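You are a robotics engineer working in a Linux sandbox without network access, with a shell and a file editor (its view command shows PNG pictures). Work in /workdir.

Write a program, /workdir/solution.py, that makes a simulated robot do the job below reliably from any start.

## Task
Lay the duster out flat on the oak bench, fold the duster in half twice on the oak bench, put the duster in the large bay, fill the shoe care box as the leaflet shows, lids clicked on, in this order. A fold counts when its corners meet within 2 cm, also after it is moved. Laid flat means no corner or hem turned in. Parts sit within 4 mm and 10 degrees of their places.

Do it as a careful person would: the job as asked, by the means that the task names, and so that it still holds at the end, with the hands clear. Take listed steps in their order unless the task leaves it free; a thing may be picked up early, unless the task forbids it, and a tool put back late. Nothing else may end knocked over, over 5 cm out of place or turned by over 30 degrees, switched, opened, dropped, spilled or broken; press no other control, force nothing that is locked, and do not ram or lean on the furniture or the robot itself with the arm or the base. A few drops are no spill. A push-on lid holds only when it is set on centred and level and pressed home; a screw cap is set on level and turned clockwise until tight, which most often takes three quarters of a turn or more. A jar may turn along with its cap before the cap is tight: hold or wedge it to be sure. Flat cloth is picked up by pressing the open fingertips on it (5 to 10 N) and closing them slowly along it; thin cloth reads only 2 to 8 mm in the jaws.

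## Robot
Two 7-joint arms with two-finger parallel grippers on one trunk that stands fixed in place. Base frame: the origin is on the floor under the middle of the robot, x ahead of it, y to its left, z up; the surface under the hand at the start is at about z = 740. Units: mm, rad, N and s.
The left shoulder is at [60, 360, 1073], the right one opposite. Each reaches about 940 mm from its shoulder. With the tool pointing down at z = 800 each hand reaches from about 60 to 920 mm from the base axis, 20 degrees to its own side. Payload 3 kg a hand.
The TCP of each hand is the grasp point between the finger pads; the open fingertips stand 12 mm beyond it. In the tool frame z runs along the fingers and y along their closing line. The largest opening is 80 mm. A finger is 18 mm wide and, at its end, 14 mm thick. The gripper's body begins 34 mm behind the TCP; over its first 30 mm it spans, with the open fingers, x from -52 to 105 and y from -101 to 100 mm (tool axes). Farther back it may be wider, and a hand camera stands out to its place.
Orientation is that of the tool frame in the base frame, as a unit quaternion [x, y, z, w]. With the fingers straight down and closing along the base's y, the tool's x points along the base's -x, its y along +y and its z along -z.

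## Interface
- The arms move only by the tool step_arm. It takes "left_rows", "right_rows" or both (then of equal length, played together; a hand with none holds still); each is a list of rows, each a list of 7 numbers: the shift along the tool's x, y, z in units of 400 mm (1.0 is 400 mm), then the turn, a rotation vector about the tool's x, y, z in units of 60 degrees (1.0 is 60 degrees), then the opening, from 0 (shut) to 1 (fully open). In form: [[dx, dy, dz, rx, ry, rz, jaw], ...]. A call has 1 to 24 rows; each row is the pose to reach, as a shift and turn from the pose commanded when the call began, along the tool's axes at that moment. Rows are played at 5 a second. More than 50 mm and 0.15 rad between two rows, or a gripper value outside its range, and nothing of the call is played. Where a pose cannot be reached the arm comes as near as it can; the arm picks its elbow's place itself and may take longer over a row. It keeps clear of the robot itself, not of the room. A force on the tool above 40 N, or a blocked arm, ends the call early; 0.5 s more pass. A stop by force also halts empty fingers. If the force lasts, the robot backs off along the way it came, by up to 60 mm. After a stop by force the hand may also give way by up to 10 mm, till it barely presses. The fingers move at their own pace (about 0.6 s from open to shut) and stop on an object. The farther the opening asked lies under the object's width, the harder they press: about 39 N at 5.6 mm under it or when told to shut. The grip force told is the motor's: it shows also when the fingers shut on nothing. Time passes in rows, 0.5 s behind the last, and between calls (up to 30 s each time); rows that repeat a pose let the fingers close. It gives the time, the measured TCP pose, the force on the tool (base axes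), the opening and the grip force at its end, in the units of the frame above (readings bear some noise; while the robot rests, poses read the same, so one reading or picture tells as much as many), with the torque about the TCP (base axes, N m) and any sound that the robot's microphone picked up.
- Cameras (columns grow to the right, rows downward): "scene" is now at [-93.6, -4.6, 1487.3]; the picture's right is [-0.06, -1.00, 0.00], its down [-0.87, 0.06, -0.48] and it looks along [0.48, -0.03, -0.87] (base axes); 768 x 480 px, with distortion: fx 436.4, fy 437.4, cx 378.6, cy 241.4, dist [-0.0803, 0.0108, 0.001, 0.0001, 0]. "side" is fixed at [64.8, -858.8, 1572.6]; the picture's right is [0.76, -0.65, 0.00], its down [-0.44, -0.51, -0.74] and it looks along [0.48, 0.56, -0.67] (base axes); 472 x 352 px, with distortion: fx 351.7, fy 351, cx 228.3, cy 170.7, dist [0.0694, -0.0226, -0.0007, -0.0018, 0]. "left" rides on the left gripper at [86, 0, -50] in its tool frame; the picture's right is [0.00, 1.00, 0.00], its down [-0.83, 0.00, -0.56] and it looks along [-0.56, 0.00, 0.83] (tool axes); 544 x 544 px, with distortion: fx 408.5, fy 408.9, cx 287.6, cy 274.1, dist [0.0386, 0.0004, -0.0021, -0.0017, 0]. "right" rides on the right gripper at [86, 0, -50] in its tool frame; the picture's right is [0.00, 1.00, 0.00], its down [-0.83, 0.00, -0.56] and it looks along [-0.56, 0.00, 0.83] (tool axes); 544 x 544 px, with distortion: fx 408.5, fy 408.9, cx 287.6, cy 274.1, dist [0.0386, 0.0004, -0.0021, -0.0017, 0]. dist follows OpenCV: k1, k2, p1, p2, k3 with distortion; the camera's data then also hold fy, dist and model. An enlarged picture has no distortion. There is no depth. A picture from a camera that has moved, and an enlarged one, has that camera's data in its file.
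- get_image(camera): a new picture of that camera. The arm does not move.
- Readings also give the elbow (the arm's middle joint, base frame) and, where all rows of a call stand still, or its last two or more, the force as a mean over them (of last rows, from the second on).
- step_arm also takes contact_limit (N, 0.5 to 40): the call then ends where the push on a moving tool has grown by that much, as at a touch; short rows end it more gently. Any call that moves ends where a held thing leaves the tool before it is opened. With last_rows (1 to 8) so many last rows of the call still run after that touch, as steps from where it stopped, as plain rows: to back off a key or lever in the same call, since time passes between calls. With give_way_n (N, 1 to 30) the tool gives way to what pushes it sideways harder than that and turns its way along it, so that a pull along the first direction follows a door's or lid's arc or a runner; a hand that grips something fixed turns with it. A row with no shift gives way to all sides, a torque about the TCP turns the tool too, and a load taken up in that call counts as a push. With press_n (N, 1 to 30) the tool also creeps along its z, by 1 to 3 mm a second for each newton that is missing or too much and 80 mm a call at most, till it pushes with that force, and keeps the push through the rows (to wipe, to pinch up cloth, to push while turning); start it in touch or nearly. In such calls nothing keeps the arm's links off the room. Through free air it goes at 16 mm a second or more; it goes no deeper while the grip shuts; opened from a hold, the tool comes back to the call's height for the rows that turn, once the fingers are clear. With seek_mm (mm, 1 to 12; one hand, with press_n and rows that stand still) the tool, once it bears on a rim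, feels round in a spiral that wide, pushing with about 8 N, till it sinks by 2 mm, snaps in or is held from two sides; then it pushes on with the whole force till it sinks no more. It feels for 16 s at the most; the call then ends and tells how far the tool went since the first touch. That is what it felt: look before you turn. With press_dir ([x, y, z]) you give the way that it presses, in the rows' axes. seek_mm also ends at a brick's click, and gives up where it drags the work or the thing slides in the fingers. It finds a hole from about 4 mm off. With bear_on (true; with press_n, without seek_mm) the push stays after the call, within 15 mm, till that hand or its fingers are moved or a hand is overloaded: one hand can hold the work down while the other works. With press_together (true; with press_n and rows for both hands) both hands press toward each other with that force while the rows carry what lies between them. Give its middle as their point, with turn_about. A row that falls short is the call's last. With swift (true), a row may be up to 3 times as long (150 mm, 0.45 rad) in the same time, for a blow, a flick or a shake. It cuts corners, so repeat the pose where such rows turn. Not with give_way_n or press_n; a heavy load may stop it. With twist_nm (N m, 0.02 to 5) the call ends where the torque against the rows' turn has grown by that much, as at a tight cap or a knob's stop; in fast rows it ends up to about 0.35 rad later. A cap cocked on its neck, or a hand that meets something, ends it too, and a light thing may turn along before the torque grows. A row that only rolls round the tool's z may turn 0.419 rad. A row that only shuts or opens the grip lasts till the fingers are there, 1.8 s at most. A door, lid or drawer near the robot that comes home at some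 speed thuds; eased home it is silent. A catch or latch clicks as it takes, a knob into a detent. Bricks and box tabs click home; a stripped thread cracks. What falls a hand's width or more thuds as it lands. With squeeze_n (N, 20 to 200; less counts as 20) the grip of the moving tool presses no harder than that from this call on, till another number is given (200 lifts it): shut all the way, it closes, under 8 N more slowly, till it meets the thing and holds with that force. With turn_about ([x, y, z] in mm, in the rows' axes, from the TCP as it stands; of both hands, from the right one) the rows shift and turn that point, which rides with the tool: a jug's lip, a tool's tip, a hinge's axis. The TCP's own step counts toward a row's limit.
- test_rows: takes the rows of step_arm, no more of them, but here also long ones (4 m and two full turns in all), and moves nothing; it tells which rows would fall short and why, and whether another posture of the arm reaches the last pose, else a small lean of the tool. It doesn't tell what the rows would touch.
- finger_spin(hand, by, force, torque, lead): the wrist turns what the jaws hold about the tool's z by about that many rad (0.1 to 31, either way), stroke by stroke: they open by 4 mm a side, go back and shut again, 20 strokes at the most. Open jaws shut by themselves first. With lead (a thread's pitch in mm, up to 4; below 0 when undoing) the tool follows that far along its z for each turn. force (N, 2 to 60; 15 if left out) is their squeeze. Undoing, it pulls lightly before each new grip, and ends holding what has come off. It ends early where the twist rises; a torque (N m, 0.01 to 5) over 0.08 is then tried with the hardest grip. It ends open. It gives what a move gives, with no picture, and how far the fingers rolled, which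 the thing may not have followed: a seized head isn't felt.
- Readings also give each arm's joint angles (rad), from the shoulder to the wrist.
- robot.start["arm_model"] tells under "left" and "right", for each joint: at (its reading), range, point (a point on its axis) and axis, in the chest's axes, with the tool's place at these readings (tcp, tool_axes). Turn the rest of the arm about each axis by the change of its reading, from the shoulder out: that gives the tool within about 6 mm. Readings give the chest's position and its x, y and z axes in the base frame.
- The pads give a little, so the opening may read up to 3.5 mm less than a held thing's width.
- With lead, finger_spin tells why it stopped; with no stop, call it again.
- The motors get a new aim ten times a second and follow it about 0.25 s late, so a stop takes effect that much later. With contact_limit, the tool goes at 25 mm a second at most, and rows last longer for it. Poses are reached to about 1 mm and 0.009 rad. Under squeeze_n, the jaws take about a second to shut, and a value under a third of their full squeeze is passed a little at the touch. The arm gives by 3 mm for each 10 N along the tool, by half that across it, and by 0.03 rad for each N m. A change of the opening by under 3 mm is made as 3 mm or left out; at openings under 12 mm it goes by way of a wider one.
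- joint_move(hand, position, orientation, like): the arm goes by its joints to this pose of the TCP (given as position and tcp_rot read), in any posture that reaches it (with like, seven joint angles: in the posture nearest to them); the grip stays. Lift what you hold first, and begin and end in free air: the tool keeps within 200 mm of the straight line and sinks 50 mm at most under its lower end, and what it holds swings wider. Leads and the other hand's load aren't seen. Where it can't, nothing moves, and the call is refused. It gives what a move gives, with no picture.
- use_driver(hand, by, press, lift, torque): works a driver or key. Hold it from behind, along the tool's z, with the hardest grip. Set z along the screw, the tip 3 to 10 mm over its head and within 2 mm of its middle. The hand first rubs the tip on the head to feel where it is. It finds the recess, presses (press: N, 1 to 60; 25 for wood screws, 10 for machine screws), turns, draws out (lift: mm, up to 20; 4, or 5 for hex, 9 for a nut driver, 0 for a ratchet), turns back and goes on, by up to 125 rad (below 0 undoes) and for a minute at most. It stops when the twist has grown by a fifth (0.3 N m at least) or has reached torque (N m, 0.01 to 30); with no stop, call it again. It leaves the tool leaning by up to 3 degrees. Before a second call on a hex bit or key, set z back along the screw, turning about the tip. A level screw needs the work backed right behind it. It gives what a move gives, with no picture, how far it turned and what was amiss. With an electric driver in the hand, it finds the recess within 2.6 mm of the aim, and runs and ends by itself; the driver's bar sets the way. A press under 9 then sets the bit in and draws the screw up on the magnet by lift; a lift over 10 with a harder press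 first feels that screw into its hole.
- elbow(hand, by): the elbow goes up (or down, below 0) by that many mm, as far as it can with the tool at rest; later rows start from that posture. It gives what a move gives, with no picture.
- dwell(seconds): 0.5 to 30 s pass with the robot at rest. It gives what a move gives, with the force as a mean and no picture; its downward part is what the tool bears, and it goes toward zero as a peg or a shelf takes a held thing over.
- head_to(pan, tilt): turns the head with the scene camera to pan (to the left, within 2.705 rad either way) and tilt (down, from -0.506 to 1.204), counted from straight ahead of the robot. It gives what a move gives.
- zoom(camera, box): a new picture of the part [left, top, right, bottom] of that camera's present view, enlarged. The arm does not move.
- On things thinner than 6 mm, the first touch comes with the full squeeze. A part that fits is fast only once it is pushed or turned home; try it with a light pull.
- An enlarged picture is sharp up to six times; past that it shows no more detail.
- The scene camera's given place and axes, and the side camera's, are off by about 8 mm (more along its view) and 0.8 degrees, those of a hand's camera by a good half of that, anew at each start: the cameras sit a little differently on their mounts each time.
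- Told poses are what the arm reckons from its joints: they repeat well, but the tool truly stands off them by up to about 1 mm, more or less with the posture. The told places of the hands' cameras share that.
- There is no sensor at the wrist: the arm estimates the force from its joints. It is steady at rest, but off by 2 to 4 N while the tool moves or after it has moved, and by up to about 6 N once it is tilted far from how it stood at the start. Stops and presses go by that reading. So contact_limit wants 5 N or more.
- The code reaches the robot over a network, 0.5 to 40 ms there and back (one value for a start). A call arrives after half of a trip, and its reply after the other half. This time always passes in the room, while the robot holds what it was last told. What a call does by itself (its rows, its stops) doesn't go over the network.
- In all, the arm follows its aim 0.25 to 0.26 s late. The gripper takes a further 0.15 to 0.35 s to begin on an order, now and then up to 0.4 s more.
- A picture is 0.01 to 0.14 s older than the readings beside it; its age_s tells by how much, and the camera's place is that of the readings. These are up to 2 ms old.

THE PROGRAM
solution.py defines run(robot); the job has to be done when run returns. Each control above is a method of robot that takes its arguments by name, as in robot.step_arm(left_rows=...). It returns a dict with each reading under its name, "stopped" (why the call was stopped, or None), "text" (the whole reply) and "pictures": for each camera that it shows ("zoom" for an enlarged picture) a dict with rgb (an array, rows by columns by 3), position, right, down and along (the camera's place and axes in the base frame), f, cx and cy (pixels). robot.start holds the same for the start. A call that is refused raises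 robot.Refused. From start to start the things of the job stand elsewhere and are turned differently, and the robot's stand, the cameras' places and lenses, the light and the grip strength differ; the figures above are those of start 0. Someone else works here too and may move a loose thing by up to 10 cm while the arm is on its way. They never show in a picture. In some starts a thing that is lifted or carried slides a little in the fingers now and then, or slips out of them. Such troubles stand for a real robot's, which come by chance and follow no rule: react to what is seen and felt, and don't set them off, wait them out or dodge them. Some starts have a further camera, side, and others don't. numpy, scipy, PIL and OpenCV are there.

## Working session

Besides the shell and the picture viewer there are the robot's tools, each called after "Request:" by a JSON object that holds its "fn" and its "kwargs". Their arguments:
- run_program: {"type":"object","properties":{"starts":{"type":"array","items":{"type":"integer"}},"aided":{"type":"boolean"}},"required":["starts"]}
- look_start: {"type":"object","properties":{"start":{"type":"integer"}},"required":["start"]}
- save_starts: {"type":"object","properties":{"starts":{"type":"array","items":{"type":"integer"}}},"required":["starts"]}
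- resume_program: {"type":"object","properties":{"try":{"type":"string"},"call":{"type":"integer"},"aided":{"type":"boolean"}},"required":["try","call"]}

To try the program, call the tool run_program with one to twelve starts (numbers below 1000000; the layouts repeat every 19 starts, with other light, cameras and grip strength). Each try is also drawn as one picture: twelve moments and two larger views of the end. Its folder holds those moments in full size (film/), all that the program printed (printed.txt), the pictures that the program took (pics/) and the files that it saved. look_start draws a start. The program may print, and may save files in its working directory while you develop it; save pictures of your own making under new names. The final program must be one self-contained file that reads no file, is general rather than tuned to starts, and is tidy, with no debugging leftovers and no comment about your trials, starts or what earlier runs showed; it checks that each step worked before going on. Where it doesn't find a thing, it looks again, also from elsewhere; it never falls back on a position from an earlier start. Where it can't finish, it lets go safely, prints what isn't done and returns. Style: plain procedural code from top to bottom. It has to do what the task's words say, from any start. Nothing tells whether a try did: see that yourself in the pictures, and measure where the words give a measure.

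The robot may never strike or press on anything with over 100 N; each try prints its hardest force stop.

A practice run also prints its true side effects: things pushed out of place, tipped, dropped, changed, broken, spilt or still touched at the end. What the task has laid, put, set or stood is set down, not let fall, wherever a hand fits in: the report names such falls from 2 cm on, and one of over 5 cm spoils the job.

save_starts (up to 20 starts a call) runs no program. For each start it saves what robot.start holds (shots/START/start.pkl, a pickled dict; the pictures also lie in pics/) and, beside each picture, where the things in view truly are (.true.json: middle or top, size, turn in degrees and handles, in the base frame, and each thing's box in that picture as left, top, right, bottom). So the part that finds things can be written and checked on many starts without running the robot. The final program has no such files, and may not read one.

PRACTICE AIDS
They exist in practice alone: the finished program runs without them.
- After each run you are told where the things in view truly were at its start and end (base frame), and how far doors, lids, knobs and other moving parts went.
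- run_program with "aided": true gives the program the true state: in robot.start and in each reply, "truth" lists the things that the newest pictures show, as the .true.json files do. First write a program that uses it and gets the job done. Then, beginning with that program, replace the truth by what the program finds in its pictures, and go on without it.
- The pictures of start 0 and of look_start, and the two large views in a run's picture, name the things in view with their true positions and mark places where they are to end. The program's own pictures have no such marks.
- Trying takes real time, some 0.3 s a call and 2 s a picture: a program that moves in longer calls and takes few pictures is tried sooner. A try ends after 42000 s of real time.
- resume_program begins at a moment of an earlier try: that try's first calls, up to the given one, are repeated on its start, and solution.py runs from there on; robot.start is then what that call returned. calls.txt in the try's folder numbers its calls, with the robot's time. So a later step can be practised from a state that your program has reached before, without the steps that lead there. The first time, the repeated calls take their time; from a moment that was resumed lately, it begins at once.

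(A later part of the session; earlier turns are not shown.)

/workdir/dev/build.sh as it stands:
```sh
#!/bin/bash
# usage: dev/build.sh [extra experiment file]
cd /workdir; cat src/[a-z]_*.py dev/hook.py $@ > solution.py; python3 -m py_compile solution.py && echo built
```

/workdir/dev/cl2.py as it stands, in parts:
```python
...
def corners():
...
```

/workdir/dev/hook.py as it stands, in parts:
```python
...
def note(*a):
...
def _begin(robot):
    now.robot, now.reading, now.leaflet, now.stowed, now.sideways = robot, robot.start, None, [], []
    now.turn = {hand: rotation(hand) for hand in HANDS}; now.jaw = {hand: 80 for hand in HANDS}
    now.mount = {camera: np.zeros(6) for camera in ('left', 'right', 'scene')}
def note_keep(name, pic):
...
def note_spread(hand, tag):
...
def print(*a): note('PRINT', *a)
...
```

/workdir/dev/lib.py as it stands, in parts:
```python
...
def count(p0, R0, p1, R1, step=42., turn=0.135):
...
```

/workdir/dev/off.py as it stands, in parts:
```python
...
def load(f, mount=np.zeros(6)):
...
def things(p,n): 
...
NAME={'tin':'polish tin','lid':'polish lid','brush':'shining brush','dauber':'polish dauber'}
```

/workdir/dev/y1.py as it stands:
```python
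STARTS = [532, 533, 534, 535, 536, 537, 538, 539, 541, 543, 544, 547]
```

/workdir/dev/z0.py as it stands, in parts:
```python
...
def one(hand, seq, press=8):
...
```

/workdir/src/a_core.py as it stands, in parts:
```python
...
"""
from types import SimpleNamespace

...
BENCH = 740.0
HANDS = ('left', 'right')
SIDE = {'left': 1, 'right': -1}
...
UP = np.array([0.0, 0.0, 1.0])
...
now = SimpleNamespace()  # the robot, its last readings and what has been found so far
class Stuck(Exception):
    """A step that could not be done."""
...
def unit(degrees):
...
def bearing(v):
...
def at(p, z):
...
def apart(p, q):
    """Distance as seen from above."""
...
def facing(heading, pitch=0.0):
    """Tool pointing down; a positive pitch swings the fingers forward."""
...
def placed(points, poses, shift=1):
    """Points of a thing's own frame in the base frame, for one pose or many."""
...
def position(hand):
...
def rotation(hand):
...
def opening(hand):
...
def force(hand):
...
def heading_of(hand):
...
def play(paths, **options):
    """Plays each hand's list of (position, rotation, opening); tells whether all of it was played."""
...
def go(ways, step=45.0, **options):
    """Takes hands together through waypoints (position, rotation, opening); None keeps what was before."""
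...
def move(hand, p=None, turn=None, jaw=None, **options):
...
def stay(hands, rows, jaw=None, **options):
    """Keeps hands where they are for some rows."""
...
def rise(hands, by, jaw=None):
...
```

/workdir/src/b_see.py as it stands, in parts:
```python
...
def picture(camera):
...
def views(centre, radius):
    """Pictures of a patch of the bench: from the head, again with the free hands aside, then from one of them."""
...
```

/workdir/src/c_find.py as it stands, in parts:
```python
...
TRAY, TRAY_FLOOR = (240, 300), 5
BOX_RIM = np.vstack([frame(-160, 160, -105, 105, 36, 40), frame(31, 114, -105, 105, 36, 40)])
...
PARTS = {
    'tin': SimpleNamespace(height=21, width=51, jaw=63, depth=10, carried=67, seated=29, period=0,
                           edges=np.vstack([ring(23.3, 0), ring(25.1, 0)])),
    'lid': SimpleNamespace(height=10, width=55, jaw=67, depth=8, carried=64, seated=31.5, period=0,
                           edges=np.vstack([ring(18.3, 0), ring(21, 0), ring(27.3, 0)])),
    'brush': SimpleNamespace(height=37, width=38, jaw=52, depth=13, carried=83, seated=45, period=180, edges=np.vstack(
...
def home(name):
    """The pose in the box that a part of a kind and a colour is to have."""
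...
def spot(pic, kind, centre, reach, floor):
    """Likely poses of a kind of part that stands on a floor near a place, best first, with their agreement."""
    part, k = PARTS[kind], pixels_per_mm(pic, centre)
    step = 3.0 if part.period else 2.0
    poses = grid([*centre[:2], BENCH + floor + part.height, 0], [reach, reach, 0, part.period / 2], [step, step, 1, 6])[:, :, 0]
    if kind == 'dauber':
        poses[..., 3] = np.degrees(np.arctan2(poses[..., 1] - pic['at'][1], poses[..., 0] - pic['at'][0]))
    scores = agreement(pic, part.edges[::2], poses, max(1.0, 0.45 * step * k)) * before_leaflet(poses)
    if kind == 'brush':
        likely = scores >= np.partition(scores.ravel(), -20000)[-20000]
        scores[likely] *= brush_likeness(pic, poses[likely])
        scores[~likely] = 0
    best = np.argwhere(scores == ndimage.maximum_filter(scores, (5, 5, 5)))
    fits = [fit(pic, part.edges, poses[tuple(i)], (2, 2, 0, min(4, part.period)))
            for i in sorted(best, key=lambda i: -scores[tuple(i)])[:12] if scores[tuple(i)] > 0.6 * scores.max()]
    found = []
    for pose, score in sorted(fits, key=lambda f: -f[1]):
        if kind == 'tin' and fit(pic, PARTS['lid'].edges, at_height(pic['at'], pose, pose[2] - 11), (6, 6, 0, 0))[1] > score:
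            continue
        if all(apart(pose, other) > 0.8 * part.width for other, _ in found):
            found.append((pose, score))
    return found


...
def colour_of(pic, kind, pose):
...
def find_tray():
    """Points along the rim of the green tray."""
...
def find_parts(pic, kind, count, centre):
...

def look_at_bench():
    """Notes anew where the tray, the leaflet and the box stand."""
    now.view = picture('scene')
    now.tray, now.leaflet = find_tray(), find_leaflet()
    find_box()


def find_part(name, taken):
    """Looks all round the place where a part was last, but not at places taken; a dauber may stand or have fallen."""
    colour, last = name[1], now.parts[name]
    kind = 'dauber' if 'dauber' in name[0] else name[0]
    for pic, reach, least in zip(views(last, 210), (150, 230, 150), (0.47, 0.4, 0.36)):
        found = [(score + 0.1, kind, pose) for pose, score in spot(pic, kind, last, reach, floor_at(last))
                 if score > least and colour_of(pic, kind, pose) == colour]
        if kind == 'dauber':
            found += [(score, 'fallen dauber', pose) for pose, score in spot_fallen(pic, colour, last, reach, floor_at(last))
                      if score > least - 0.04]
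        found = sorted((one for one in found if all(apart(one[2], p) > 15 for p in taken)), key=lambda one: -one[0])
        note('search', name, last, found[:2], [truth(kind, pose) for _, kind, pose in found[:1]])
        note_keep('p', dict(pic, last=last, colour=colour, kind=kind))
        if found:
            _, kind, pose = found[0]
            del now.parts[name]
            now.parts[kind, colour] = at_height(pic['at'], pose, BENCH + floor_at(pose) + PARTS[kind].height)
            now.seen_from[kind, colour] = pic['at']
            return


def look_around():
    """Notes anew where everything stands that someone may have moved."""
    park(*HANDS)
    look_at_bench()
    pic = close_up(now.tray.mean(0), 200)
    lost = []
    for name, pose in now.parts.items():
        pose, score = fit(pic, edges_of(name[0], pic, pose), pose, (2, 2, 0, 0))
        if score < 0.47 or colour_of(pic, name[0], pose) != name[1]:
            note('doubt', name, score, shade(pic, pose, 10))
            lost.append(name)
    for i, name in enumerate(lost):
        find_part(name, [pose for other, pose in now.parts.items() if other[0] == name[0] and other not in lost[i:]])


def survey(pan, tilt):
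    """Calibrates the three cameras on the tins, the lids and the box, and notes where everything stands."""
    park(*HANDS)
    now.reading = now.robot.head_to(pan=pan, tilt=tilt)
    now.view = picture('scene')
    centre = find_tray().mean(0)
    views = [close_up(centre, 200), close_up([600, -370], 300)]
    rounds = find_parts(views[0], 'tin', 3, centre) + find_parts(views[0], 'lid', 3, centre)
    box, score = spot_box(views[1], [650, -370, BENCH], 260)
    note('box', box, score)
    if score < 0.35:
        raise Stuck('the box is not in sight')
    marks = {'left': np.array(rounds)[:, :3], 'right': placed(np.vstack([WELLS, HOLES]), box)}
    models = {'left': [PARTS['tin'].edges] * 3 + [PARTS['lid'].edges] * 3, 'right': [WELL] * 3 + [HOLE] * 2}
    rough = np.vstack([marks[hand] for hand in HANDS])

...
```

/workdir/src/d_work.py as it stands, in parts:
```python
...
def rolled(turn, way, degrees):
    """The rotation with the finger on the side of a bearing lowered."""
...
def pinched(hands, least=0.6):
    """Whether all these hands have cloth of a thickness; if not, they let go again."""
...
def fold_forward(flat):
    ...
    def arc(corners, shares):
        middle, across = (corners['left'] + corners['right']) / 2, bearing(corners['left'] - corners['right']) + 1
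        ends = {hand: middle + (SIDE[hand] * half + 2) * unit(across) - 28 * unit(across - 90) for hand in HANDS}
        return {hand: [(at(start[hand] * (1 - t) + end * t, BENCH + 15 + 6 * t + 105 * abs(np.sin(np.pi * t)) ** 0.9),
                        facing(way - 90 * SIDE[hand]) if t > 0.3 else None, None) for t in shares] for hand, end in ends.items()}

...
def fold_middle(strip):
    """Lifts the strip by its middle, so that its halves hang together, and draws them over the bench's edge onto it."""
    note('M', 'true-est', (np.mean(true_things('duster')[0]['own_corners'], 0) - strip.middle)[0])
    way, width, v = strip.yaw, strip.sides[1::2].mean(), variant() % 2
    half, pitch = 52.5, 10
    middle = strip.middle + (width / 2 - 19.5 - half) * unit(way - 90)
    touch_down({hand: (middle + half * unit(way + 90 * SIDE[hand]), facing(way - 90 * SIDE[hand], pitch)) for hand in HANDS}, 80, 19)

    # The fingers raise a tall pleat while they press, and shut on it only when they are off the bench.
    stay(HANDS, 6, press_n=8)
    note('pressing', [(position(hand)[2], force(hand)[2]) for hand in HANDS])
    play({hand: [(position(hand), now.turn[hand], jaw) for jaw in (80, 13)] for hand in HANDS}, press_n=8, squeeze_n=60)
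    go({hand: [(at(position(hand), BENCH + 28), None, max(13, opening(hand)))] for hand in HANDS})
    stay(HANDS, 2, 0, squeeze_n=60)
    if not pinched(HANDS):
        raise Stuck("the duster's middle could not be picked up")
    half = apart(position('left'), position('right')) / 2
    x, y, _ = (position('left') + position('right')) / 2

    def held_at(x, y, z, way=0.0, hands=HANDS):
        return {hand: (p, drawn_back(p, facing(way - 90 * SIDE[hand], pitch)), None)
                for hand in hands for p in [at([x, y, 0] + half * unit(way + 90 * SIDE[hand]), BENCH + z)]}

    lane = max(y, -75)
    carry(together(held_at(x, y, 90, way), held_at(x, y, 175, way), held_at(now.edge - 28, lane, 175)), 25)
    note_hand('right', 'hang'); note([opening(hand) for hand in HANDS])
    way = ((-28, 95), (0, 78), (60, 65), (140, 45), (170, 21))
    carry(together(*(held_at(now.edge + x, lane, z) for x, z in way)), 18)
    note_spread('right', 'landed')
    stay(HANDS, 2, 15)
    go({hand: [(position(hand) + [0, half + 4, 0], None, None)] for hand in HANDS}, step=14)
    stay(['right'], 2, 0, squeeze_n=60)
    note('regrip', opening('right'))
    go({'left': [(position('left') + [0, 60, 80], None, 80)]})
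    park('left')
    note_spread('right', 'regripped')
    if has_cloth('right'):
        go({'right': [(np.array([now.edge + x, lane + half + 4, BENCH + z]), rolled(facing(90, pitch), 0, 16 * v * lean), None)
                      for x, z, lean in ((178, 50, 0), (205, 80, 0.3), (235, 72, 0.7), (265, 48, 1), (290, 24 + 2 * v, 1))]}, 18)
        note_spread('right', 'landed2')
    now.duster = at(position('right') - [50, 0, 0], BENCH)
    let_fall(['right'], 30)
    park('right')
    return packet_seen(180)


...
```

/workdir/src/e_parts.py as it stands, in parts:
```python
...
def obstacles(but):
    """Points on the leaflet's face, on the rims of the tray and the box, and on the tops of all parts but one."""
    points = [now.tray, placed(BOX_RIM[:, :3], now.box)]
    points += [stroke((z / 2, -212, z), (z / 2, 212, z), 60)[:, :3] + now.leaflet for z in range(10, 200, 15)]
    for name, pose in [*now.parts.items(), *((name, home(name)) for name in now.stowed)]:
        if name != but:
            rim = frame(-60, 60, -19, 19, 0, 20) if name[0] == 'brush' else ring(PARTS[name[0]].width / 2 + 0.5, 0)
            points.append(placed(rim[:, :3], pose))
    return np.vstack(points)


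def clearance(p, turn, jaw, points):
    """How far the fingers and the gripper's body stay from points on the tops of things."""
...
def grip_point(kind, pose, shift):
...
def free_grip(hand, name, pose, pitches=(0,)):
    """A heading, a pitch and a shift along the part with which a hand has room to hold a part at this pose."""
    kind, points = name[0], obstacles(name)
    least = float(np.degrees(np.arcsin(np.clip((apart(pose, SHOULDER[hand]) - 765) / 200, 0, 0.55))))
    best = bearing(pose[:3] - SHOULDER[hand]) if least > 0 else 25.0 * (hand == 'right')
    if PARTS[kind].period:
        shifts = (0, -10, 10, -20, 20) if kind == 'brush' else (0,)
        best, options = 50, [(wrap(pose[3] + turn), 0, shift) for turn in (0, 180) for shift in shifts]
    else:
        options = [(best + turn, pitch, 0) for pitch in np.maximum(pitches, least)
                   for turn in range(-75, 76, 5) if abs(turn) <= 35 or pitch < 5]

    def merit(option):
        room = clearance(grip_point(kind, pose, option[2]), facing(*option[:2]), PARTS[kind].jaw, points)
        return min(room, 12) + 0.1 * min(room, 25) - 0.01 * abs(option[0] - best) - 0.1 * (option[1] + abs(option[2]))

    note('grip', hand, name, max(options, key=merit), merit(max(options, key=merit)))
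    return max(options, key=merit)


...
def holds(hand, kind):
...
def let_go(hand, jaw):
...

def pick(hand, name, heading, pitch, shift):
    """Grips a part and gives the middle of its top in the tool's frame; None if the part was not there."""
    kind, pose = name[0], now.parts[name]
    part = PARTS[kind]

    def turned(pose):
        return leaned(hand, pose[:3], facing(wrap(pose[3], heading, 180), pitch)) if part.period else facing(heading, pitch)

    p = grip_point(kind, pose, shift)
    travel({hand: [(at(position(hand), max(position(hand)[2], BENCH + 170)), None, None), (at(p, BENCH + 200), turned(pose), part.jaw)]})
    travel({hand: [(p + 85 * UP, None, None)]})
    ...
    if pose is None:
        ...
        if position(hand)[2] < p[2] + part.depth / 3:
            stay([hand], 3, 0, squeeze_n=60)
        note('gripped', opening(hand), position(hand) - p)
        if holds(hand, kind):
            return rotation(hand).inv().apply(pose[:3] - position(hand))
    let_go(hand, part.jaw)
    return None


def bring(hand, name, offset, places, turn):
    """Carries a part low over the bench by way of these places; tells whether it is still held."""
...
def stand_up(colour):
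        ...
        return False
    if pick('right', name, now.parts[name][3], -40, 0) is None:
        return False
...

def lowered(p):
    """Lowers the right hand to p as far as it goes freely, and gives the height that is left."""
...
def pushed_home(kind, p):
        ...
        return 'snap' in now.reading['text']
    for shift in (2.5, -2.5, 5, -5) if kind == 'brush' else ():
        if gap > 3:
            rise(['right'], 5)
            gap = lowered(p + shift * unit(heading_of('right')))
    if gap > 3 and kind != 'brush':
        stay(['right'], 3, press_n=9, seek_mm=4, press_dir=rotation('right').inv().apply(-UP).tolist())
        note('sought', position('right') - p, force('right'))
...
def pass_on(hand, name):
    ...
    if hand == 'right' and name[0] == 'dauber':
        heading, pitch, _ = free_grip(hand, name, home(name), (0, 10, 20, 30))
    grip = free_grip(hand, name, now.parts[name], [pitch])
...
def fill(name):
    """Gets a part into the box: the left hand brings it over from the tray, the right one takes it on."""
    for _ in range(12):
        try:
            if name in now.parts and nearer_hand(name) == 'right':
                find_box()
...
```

```bash
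cd /workdir && cp -r src dev/src_071 && python3 - <<'EOF'
import re
def sub(f, a, b):
    t = open(f).read(); assert t.count(a) == 1, (f, a, t.count(a)); open(f, 'w').write(t.replace(a, b))
w = 'src/d_work.py'
sub(w, "bearing(corners['left'] - corners['right']) + 1\n", "bearing(corners['left'] - corners['right'])\n")
sub(w, "(SIDE[hand] * half + 2) * unit(across)", "(SIDE[hand] * half + 0.5) * unit(across)")
sub(w, """    # The fingers raise a tall pleat while they press, and shut on it only when they are off the bench.
    stay(HANDS, 6, press_n=8)
    note('pressing', [(position(hand)[2], force(hand)[2]) for hand in HANDS])
    play({hand: [(position(hand), now.turn[hand], jaw) for jaw in (80, 13)] for hand in HANDS}, press_n=8, squeeze_n=60)
    go({hand: [(at(position(hand), BENCH + 28), None, max(13, opening(hand)))] for hand in HANDS})
    stay(HANDS, 2, 0, squeeze_n=60)
    if not pinched(HANDS):
""", """    # The fingers raise a tall pleat while they press, and shut on it only when they are off the bench.
    # The left hand goes first and lifts its pleat, so that both layers rise together under the right one.
    stay(HANDS, 6, press_n=8)
    note('pressing', [(position(hand)[2], force(hand)[2]) for hand in HANDS])
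    wide = (48, 44)[v]
    play({hand: [(position(hand), now.turn[hand], jaw) for jaw in (80, wide)] for hand in HANDS}, press_n=8, squeeze_n=60)
    for hand, jaws in (('left', (wide, 13)), ('right', (wide, wide, 13))):
        play({hand: [(position(hand), now.turn[hand], jaw) for jaw in jaws]}, press_n=8, squeeze_n=60)
        move(hand, at(position(hand), BENCH + 28), None, max(13, opening(hand)))
        stay([hand], 3, 0, squeeze_n=60)
        if hand == 'left':
            move(hand, at(position(hand), BENCH + (60, 70)[v]), step=12)
            note_keep('r', picture('right'))
    if not pinched(HANDS):
""")
sub(w, """        go({'right': [(np.array([now.edge + x, lane + half + 4, BENCH + z]), rolled(facing(90, pitch), 0, 16 * v * lean), None)
                      for x, z, lean in ((178, 50, 0), (205, 80, 0.3), (235, 72, 0.7), (265, 48, 1), (290, 24 + 2 * v, 1))]}, 18)
        note_spread('right', 'landed2')
""", """        go({'right': [(np.array([now.edge + x, lane + half + 4, BENCH + z]), None, None)
                      for x, z in ((178, 50), (205, 80), (235, 72), (265, 48), (290, 24))]}, 18)
""")
sub(w, "    note_spread('right', 'regripped')\n", "")
f = 'src/c_find.py'
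sub(f, '''def look_at_bench():''', '''def find_rounds(pic, centre):
    """The three tins and the three lids, which look much alike: the six finds at different places that agree best."""
    tins, lids = (spot(pic, kind, centre, 190, TRAY_FLOOR)[:6] for kind in ('tin', 'lid'))
    note('spot', [int(100 * s) for _, s in tins], [int(100 * s) for _, s in lids])
    choices = [some + others for some in combinations(tins, 3) for others in combinations(lids, 3)
               if all(apart(p, q) > 40 for p, _ in some for q, _ in others)]
    best = max(choices, key=lambda found: sum(score for _, score in found), default=[(None, 0)])
    if min(score for _, score in best) < 0.3:
        raise Stuck('not every tin and lid is in sight')
    return [pose for pose, _ in best]


def look_at_bench():''')
sub(f, "find_parts(views[0], 'tin', 3, centre) + find_parts(views[0], 'lid', 3, centre)", "find_rounds(views[0], centre)")
sub(f, "all(apart(one[2], p) > 15 for p in taken)", "all(apart(one[2], p) > 18 for p in taken)")
sub(f, '''def look_around():
    """Notes anew where everything stands that someone may have moved."""''', '''def look_around(doubted):
    """Notes anew where everything stands that someone may have moved; the doubted parts are searched for in any case."""''')
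sub(f, "if score < 0.47 or colour_of(pic, name[0], pose) != name[1]:", "if score < 0.47 or colour_of(pic, name[0], pose) != name[1] or name in doubted:")
sub(f, "if other[0] == name[0] and other not in lost[i:]]", "if other not in lost[i:]]")
sub('src/a_core.py', "from types import", "from itertools import combinations\nfrom types import")
e = 'src/e_parts.py'
sub(e, '''    """Points on the leaflet's face, on the rims of the tray and the box, and on the tops of all parts but one."""
    points = [now.tray, placed(BOX_RIM[:, :3], now.box)]
''', '''    """Points on the leaflet, the rims of the tray and the box, the tops of all parts but one, and where a finger was stopped."""
    points = [now.tray + share * (now.tray.mean(0) - now.tray) + 2 * UP for share in (0, 0.03)]
    points += [placed(BOX_RIM[:, :3], now.box), *now.bumps]
''')
sub(e, '''    """A heading, a pitch and a shift along the part with which a hand has room to hold a part at this pose."""''',
 '''    """A heading, a pitch, a shift along the part and an opening with which a hand has room to hold a part at this pose."""''')
sub(e, '''    def merit(option):
        room = clearance(grip_point(kind, pose, option[2]), facing(*option[:2]), PARTS[kind].jaw, points)
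        return min(room, 12) + 0.1 * min(room, 25) - 0.01 * abs(option[0] - best) - 0.1 * (option[1] + abs(option[2]))

    note('grip', hand, name, max(options, key=merit), merit(max(options, key=merit)))
    return max(options, key=merit)
''', '''    def room(grip):
        return clearance(grip_point(kind, pose, grip[2]), facing(*grip[:2]), grip[3], points)

    def merit(grip):
        return min(room(grip), 12) + 0.1 * min(room(grip), 25) - 0.01 * abs(grip[0] - best) - 0.1 * (grip[1] + abs(grip[2]))

    wide, narrow = (max(((*option, jaw) for option in options), key=merit) for jaw in (PARTS[kind].jaw, PARTS[kind].width + 6))
    note('grip', hand, name, wide, room(wide), narrow, room(narrow))
    return wide if room(wide) > min(2, room(narrow) - 1) else narrow
''')
sub(e, "def pick(hand, name, heading, pitch, shift):", "def pick(hand, name, heading, pitch, shift, jaw):")
sub(e, "turned(pose), part.jaw)]})", "turned(pose), jaw)]})")
sub(e, """            stay([hand], 3, 0, squeeze_n=60)
        note('gripped', opening(hand), position(hand) - p)
        if holds(hand, kind):
            return rotation(hand).inv().apply(pose[:3] - position(hand))
    let_go(hand, part.jaw)
""", """            stay([hand], 3, 0, squeeze_n=60)
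        else:
            now.bumps += list(position(hand) + rotation(hand).apply([[0, side * (jaw / 2 + 7), 12] for side in (1, -1)]))
        note('gripped', opening(hand), position(hand) - p)
        if holds(hand, kind):
            now.bumps = []
            return rotation(hand).inv().apply(pose[:3] - position(hand))
    let_go(hand, jaw)
""")
sub(e, "now.parts[name][3], -40, 0) is None", "now.parts[name][3], -40, 0, PARTS[name[0]].jaw) is None")
sub(e, "heading, pitch, _ = free_grip(hand, name, home(name), (0, 10, 20, 30))", "heading, pitch = free_grip(hand, name, home(name), (0, 10, 20, 30))[:2]")
sub(e, """    for shift in (2.5, -2.5, 5, -5) if kind == 'brush' else ():
        if gap > 3:
            rise(['right'], 5)
            gap = lowered(p + shift * unit(heading_of('right')))
    if gap > 3 and kind != 'brush':
""", """    if kind == 'brush':
        # First the bristles have to get past the trough's rim, then the back between its ends.
        past_rim = (0, 1.5), (0, -1.5), (-4, 0), (4, 0), (0, 3), (0, -3), (-4, 2), (-4, -2), (4, 2), (4, -2)
        for most, shifts in ((9, past_rim), (3, ((2.5, 0), (-2.5, 0), (5, 0), (-5, 0)))):
            for along, across in shifts:
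                if gap > most:
                    rise(['right'], 5)
                    gap = lowered(placed([along, across, 0], [*p, heading_of('right')])[0])
            p = at(position('right'), p[2])
    elif gap > 3:
""")
sub(e, """    for _ in range(12):
        try:
            if name in now.parts""", """    for attempt in range(12):
        try:
            if name in now.parts""")
sub(e, "            look_around()\n", "            look_around([name] * (attempt % 3 == 2))\n")
sub('src/f_run.py', "now.robot, now.reading, now.leaflet, now.stowed, now.sideways = robot, robot.start, None, [], []",
    "now.robot, now.reading, now.leaflet, now.stowed, now.sideways, now.bumps = robot, robot.start, None, [], [], []")
sub('dev/hook.py', "now.stowed, now.sideways = robot, robot.start, None, [], []", "now.stowed, now.sideways, now.bumps = robot, robot.start, None, [], [], []")
EOF
echo "STARTS = [551, 552, 553, 554, 555, 556, 557, 558, 560, 562, 563, 566]" > dev/y1.py; dev/build.sh dev/y1.py; cat dev/off.py; ls runs/071_start534/pics | head -8; cat src/b_see.py
```

```text
built
import os, sys, glob, pickle, json, re, time
os.chdir('/workdir')
for _f in sorted(glob.glob('src/[a-e]_*.py')): exec(open(_f).read())
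sys.path.insert(0,'dev'); from mont import mont
np.set_printoptions(precision=2, suppress=True, linewidth=200)
def note(*a, **k): pass
def load(f, mount=np.zeros(6)):
    if f.endswith('.pkl'): return aligned(pickle.load(open(f,'rb')), mount)
    f=glob.glob(f+'*.png')[0] if not f.endswith('.png') else f
    d=json.load(open(f[:-4]+'.json')); d['rgb']=cv2.imread(f)[:,:,::-1].copy()
    if os.path.exists(f[:-4]+'.true.json'): d['truth']=json.load(open(f[:-4]+'.true.json'))
    return aligned(d, mount)
def things(p,n): 
    t=p['truth']; t=t['things'] if isinstance(t,dict) else t
    return [x for x in t if x['name']==n]
def draw(pic, items, crop=None, k=2):
    im=cv2.resize(pic['rgb'][:,:,::-1],None,fx=k,fy=k,interpolation=cv2.INTER_CUBIC); al=[]
    for model,pose in items:
        uv=(project(pic,placed(model[:,:3],pose))+.5)*k-.5; al.append(uv)
        for u,v in uv: cv2.circle(im,(int(round(u*8)),int(round(v*8))),9,(0,255,0),-1,cv2.LINE_AA,3)
    if crop:
        al=np.vstack(al); c=(al.min(0)+al.max(0))/2; s=int((al.max(0)-al.min(0)).max()+crop)
        im=cv2.getRectSubPix(im,(s,s),tuple(map(float,c)))
    return im
def radial(pic, pose, rs, blur=0.8):
    return np.array([np.sqrt(edge_strength(pic, ring(r,0,n=120), pose, blur)[0]).mean() for r in rs])
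def peaks(xs, v): return [(round(float(xs[i]),2), round(float(v[i]),2)) for i in range(1,len(v)-1) if v[i]>v[i-1] and v[i]>=v[i+1] and v[i]>0.15]
NAME={'tin':'polish tin','lid':'polish lid','brush':'shining brush','dauber':'polish dauber'}
000_left.json
000_left.png
000_right.json
000_right.png
000_scene.json
000_scene.png
000_side.json
000_side.png


# ---------------------------------------------------------------- pictures and edge models

def aligned(pic, mount):
    """A picture with its camera's place corrected by a shift and a turn along the camera's own axes."""
    axes = np.array([pic['right'], pic['down'], pic['along']], float).T
    return dict(pic, at=pic['position'] + axes @ mount[:3], axes=axes @ Rot.from_rotvec(mount[3:]).as_matrix())


def picture(camera):
    return aligned(now.robot.get_image(camera=camera)['pictures'][camera], now.mount[camera])


def close_up(centre, radius):
    """The head camera's enlarged view of a round patch of the bench."""
    height, width = now.view['rgb'].shape[:2]
    uv = project(now.view, np.vstack([ring(radius, BENCH + z, *centre[:2])[:, :3] for z in (0, 60)]))
    size = np.array([width, height])
    half = size * min(0.5, (np.ptp(uv, axis=0) / size).max() / 2)
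    middle = np.clip((uv.min(0) + uv.max(0)) / 2, half, size - half)
    reply = now.robot.zoom(camera='scene', box=np.r_[middle - half, middle + half].tolist())
    return aligned(reply['pictures']['zoom'], now.mount['scene'])


def views(centre, radius):
    """Pictures of a patch of the bench: from the head, again with the free hands aside, then from one of them."""
    yield close_up(centre, radius)
    free = [hand for hand in HANDS if now.jaw[hand] > 0]
    park(*free)
    yield close_up(centre, 1.4 * radius)
    hand = min(free, key=lambda hand: apart(SHOULDER[hand], centre))
    way, back = bearing(centre[:3] - SHOULDER[hand]), np.clip(apart(centre, SHOULDER[hand]) - 620, 0, 210)
    travel({hand: [(at(centre[:3] - back * unit(way), BENCH + 330), facing(way, back / 7 - 25), None)]})
    pic = picture(hand)
    park(hand)
    yield pic


def project(pic, points):
    c = (np.asarray(points) - pic['at']) @ pic['axes']
    depth = np.maximum(c[..., 2], 1.0)
    x, y = np.clip(c[..., 0] / depth, -1.5, 1.5), np.clip(c[..., 1] / depth, -1.5, 1.5)
    if 'dist' in pic:
        k1, k2, p1, p2, k3 = pic['dist']
        r2 = x * x + y * y
        k = 1 + r2 * (k1 + r2 * (k2 + r2 * k3))
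        x, y = x * k + 2 * p1 * x * y + p2 * (r2 + 2 * x * x), y * k + p1 * (r2 + 2 * y * y) + 2 * p2 * x * y
    return np.stack([pic['f'] * x + pic['cx'], pic.get('fy', pic['f']) * y + pic['cy']], -1)


def sample(image, uv):
    uv = np.asarray(uv, np.float32)
    flat = uv.reshape(-1, 2)
    values = cv2.remap(image, np.pad(flat, ((0, -len(flat) % 1024), (0, 0))).reshape(-1, 1024, 2), None,
                       cv2.INTER_LINEAR)
    return values.reshape(-1, *image.shape[2:])[:len(flat)].reshape(uv.shape[:-1] + image.shape[2:])


def tones(rgb):
    """Brightness, redness and yellowness on a log scale."""
    red, green, blue = np.moveaxis(np.log(rgb.astype(np.float32) + 8), -1, 0)
    return np.stack([green, red - green, green - blue], -1)


def tones_at(pic, points):
    """The tones at points in the room, counted from those of the oak in the same picture."""
    if 'oak' not in pic:
        t = tones(pic['rgb'][::3, ::3]).reshape(-1, 3)
        oak = ((t > [4.2, 0.02, 0.08]) & (t < [5.5, 0.36, 0.42])).all(1)
        pic['oak'] = np.median(t[oak] if oak.any() else t, axis=0)
    return tones(sample(pic['rgb'], project(pic, points))) - pic['oak']


def plane(x0, x1, y0, y1, z, step):
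    """Points of a level plane, in rows of equal x."""
    return np.stack(np.meshgrid(np.arange(x0, x1, step), np.arange(y0, y1, step), [z], indexing='ij'), -1)[:, :, 0]


def in_view(pic, points, margin=0):
    uv = project(pic, points)
    return ((uv >= margin) & (uv < np.array(pic['rgb'].shape[1::-1]) - 1 - margin)).all(-1)


def pixels_per_mm(pic, p):
    return pic['f'] / np.linalg.norm(np.asarray(p)[:3] - pic['at'])


def edge_field(pic, blur):
    """Squared colour gradients of a picture: their mean over all directions, and how they vary with it."""
    blur = round(blur, 1)
    if blur not in pic:
        image = cv2.GaussianBlur(np.log(pic['rgb'].astype(np.float32) + 25), (0, 0), blur)
        gx, gy = (cv2.Sobel(image, -1, i, 1 - i, ksize=1) * blur for i in (1, 0))
        pic[blur] = np.dstack([v.mean(2) / 2 for v in (gx * gx + gy * gy, gx * gx - gy * gy, 2 * gx * gy)])
    return pic[blur]


def ring(radius, z, x=0.0, y=0.0, n=32):
    """A model's round edge: rows of a point and the edge's direction there."""
    a = np.arange(n) * 2 * np.pi / n
    return np.stack([x + radius * np.cos(a), y + radius * np.sin(a), z + 0 * a, -np.sin(a), np.cos(a), 0 * a], 1)


def stroke(p, q, n):
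    """A model's straight edge."""
    p, way = np.array(p, float), np.subtract(q, p)
    return np.array([[*(p + way * (i + 0.5) / n), *(way / np.linalg.norm(way))] for i in range(n)])


def frame(x0, x1, y0, y1, z, n):
    corners = [(x0, y0, z), (x1, y0, z), (x1, y1, z), (x0, y1, z)]
    return np.vstack([stroke(corners[i - 1], corners[i], n) for i in range(4)])


def edge_strength(pic, model, poses, blur):
    """The picture's gradient across and along the model's edges, at each point and for each pose."""
    points = placed(model[:, :3], poses)
    uv = project(pic, points)
    tu, tv = np.moveaxis(project(pic, points + placed(model[:, 3:], poses, 0)) - uv, -1, 0)
    mean, straight, slanted = np.moveaxis(sample(edge_field(pic, blur), uv), -1, 0)
    along = (straight * (tu * tu - tv * tv) + 2 * slanted * tu * tv) / (tu * tu + tv * tv + 1e-9)
    return np.sqrt(np.maximum(mean - along, 0)), np.sqrt(np.maximum(mean + along, 0))


def agreement(pic, model, poses, blur):
    """For each pose, about the share of the model's edges that the picture shows."""
    flat = np.reshape(poses, (-1, 4))
    scores = []
    for some in np.array_split(flat, len(flat) * len(model) // 100000 + 1):
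        across, along = edge_strength(pic, model, some, blur)
        scores.append(((across - along) / (across + along + 0.03)).mean(-1))
    return np.concatenate(scores).reshape(np.shape(poses)[:-1])


def fit(pic, model, pose, reach):
    """The model's best pose within reach of a guess, and its agreement."""
    k = pixels_per_mm(pic, pose)
    steps = np.array([1, 1, 1.5, 57 / np.hypot(model[:, 0], model[:, 1]).max()]) * max(1.0, 1 / k)
    poses = grid(pose, reach, steps).reshape(-1, 4)
    pose = poses[agreement(pic, model, poses, max(1.0, 0.6 * k)).argmax()]
    for _ in range(4):
        poses = grid(pose, steps * np.sign(reach), steps / 2).reshape(-1, 4)
        pose = poses[np.sqrt(edge_strength(pic, model, poses, max(1.0, 0.3 * k))[0]).mean(-1).argmax()]
        steps = steps / 2
    return pose, float(agreement(pic, model, pose, max(1.0, 0.4 * k)))
```

```bash
cd /workdir && ls runs/071_start534/pics | sed -n 9,22p | tr '\n' ' '; cat > tmp/fr.py <<'EOF'
exec(open('/workdir/dev/off.py').read())
now.leaflet=None
for d in sorted(glob.glob('runs/071_start*'))[:6]:
    fs=sorted(glob.glob(d+'/pics/*.png')); z=[f for f in fs if 'zoom' in f][0]; s=[f for f in fs if 'scene' in f and f<z][-1]
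    now.view=load(s); pic=load(z); c=find_tray().mean(0); t0=time.time()
    r=find_rounds(pic,c)
    src = pic if 'truth' in pic else None
    out=[]
    if src:
        for i,p in enumerate(r):
            t=things(pic,NAME['tin' if i<3 else 'lid']); out.append(round(min(apart(x['centre'],p) for x in t)))
    print(d[-3:], out or np.array(r)[:,:2].round().tolist(), round(time.time()-t0,1))
EOF
python3 tmp/fr.py; N=4 P=0.1 timeout 300 python3 dev/stub.py 049_start133 551 552 2>&1 | tail -8 | cut -c1-200
```

```text
003_scene.json 003_scene.png 004_zoom.json 004_zoom.png 005_zoom.json 005_zoom.png 008_left.json 008_left.png 009_right.json 009_right.png 011_left.json 011_left.png 012_right.json 012_right.png 532 [[477.0, 233.0], [486.0, 382.0], [481.0, 307.0], [567.0, 302.0], [572.0, 376.0], [562.0, 227.0]] 0.9
533 [[563.0, 272.0], [563.0, 123.0], [562.0, 197.0], [648.0, 273.0], [648.0, 123.0], [648.0, 198.0]] 0.8
534 [[598.0, 308.0], [599.0, 464.0], [597.0, 386.0], [688.0, 386.0], [687.0, 307.0], [691.0, 465.0]] 0.8
535 [[595.0, 383.0], [591.0, 228.0], [592.0, 305.0], [682.0, 304.0], [680.0, 226.0], [684.0, 382.0]] 0.8
536 [[493.0, 248.0], [492.0, 397.0], [492.0, 322.0], [576.0, 397.0], [576.0, 323.0], [577.0, 248.0]] 0.8
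537 [[508.0, 310.0], [522.0, 459.0], [514.0, 384.0], [600.0, 377.0], [593.0, 302.0], [607.0, 452.0]] 0.8
149|191 END real 20.8

552 ok 243.1 191
  File "<string>", line 698, in look_around
TypeError: <lambda>() takes 1 positional argument but 2 were given

191|243 END real 21.6
```

```bash
cd /workdir && grep -n "lambda" dev/stub.py | cut -c1-200
```

```text
7:    rng = np.random.default_rng(int(start)); P = float(os.environ.get('P', 0)); bad = lambda: rng.random() < P
11:    g['folded_as'] = folded_as; g['corner_seen'] = lambda hand, p, *a: None if bad() else np.array(p); g['hem'] = lambda rim, p, way, *a: None if bad() else (p, g['unit'](way))
19:    after('outline', lambda r, *a: np.zeros((5, 3)) if r is None and len(a) > 3 and a[3] == 8 else r)
20:    after('part_seen', lambda r, pic, kind, pose, *a: None if bad() else np.array(pose, float))
21:    after('place_seen', lambda r, pic, pose: None if bad() else np.array(pose, float))
22:    after('duster_in_bay', lambda r: True)
23:    g['find_box'] = g['look_at_bench'] = lambda: None; g['find_part'] = lambda name: 'dauber' in name[0] and abs(g['now'].parts[name][1]) < 200 and g['now'].parts.update({('fallen dauber', name[1])
24:    g['holds'] = lambda hand, kind: g['now'].jaw[hand] == 0 and not bad()
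25:    rep = m.rep; m.rep = lambda *a: dict(rep(*a), text='snap' if g['now'].jaw['right'] == 0 and m.st['right_position'][2] < 780 and len(g['now'].stowed) in (3, 4, 5) and not bad() else '')
```

```bash
cd /workdir && sed -i "s/g\['find_part'\] = lambda name:/g['find_part'] = lambda name, taken:/" dev/stub.py && N=4 P=0.1 timeout 300 python3 dev/stub.py 049_start133 551 552 2>&1 | tail -8 | cut -c1-200; dev/build.sh dev/y1.py
```

```text
471|557 END real 33.6

552 ok 588.0 485
478|583 seen dauber 3 0 score -0.01 moved [-4.3,3.1,0.00,0.00] true-est [20.7,832.2,-3.0] tilt 0
479|583 bay OPEN 0.27 [[504,-127,757],[449,-74,741],[364,-21,741],[402,-136,746]] [-82.5,-81.1] [80.0,82.7]
485|588 PRINT All done.
485|588 END real 32.6

built
```

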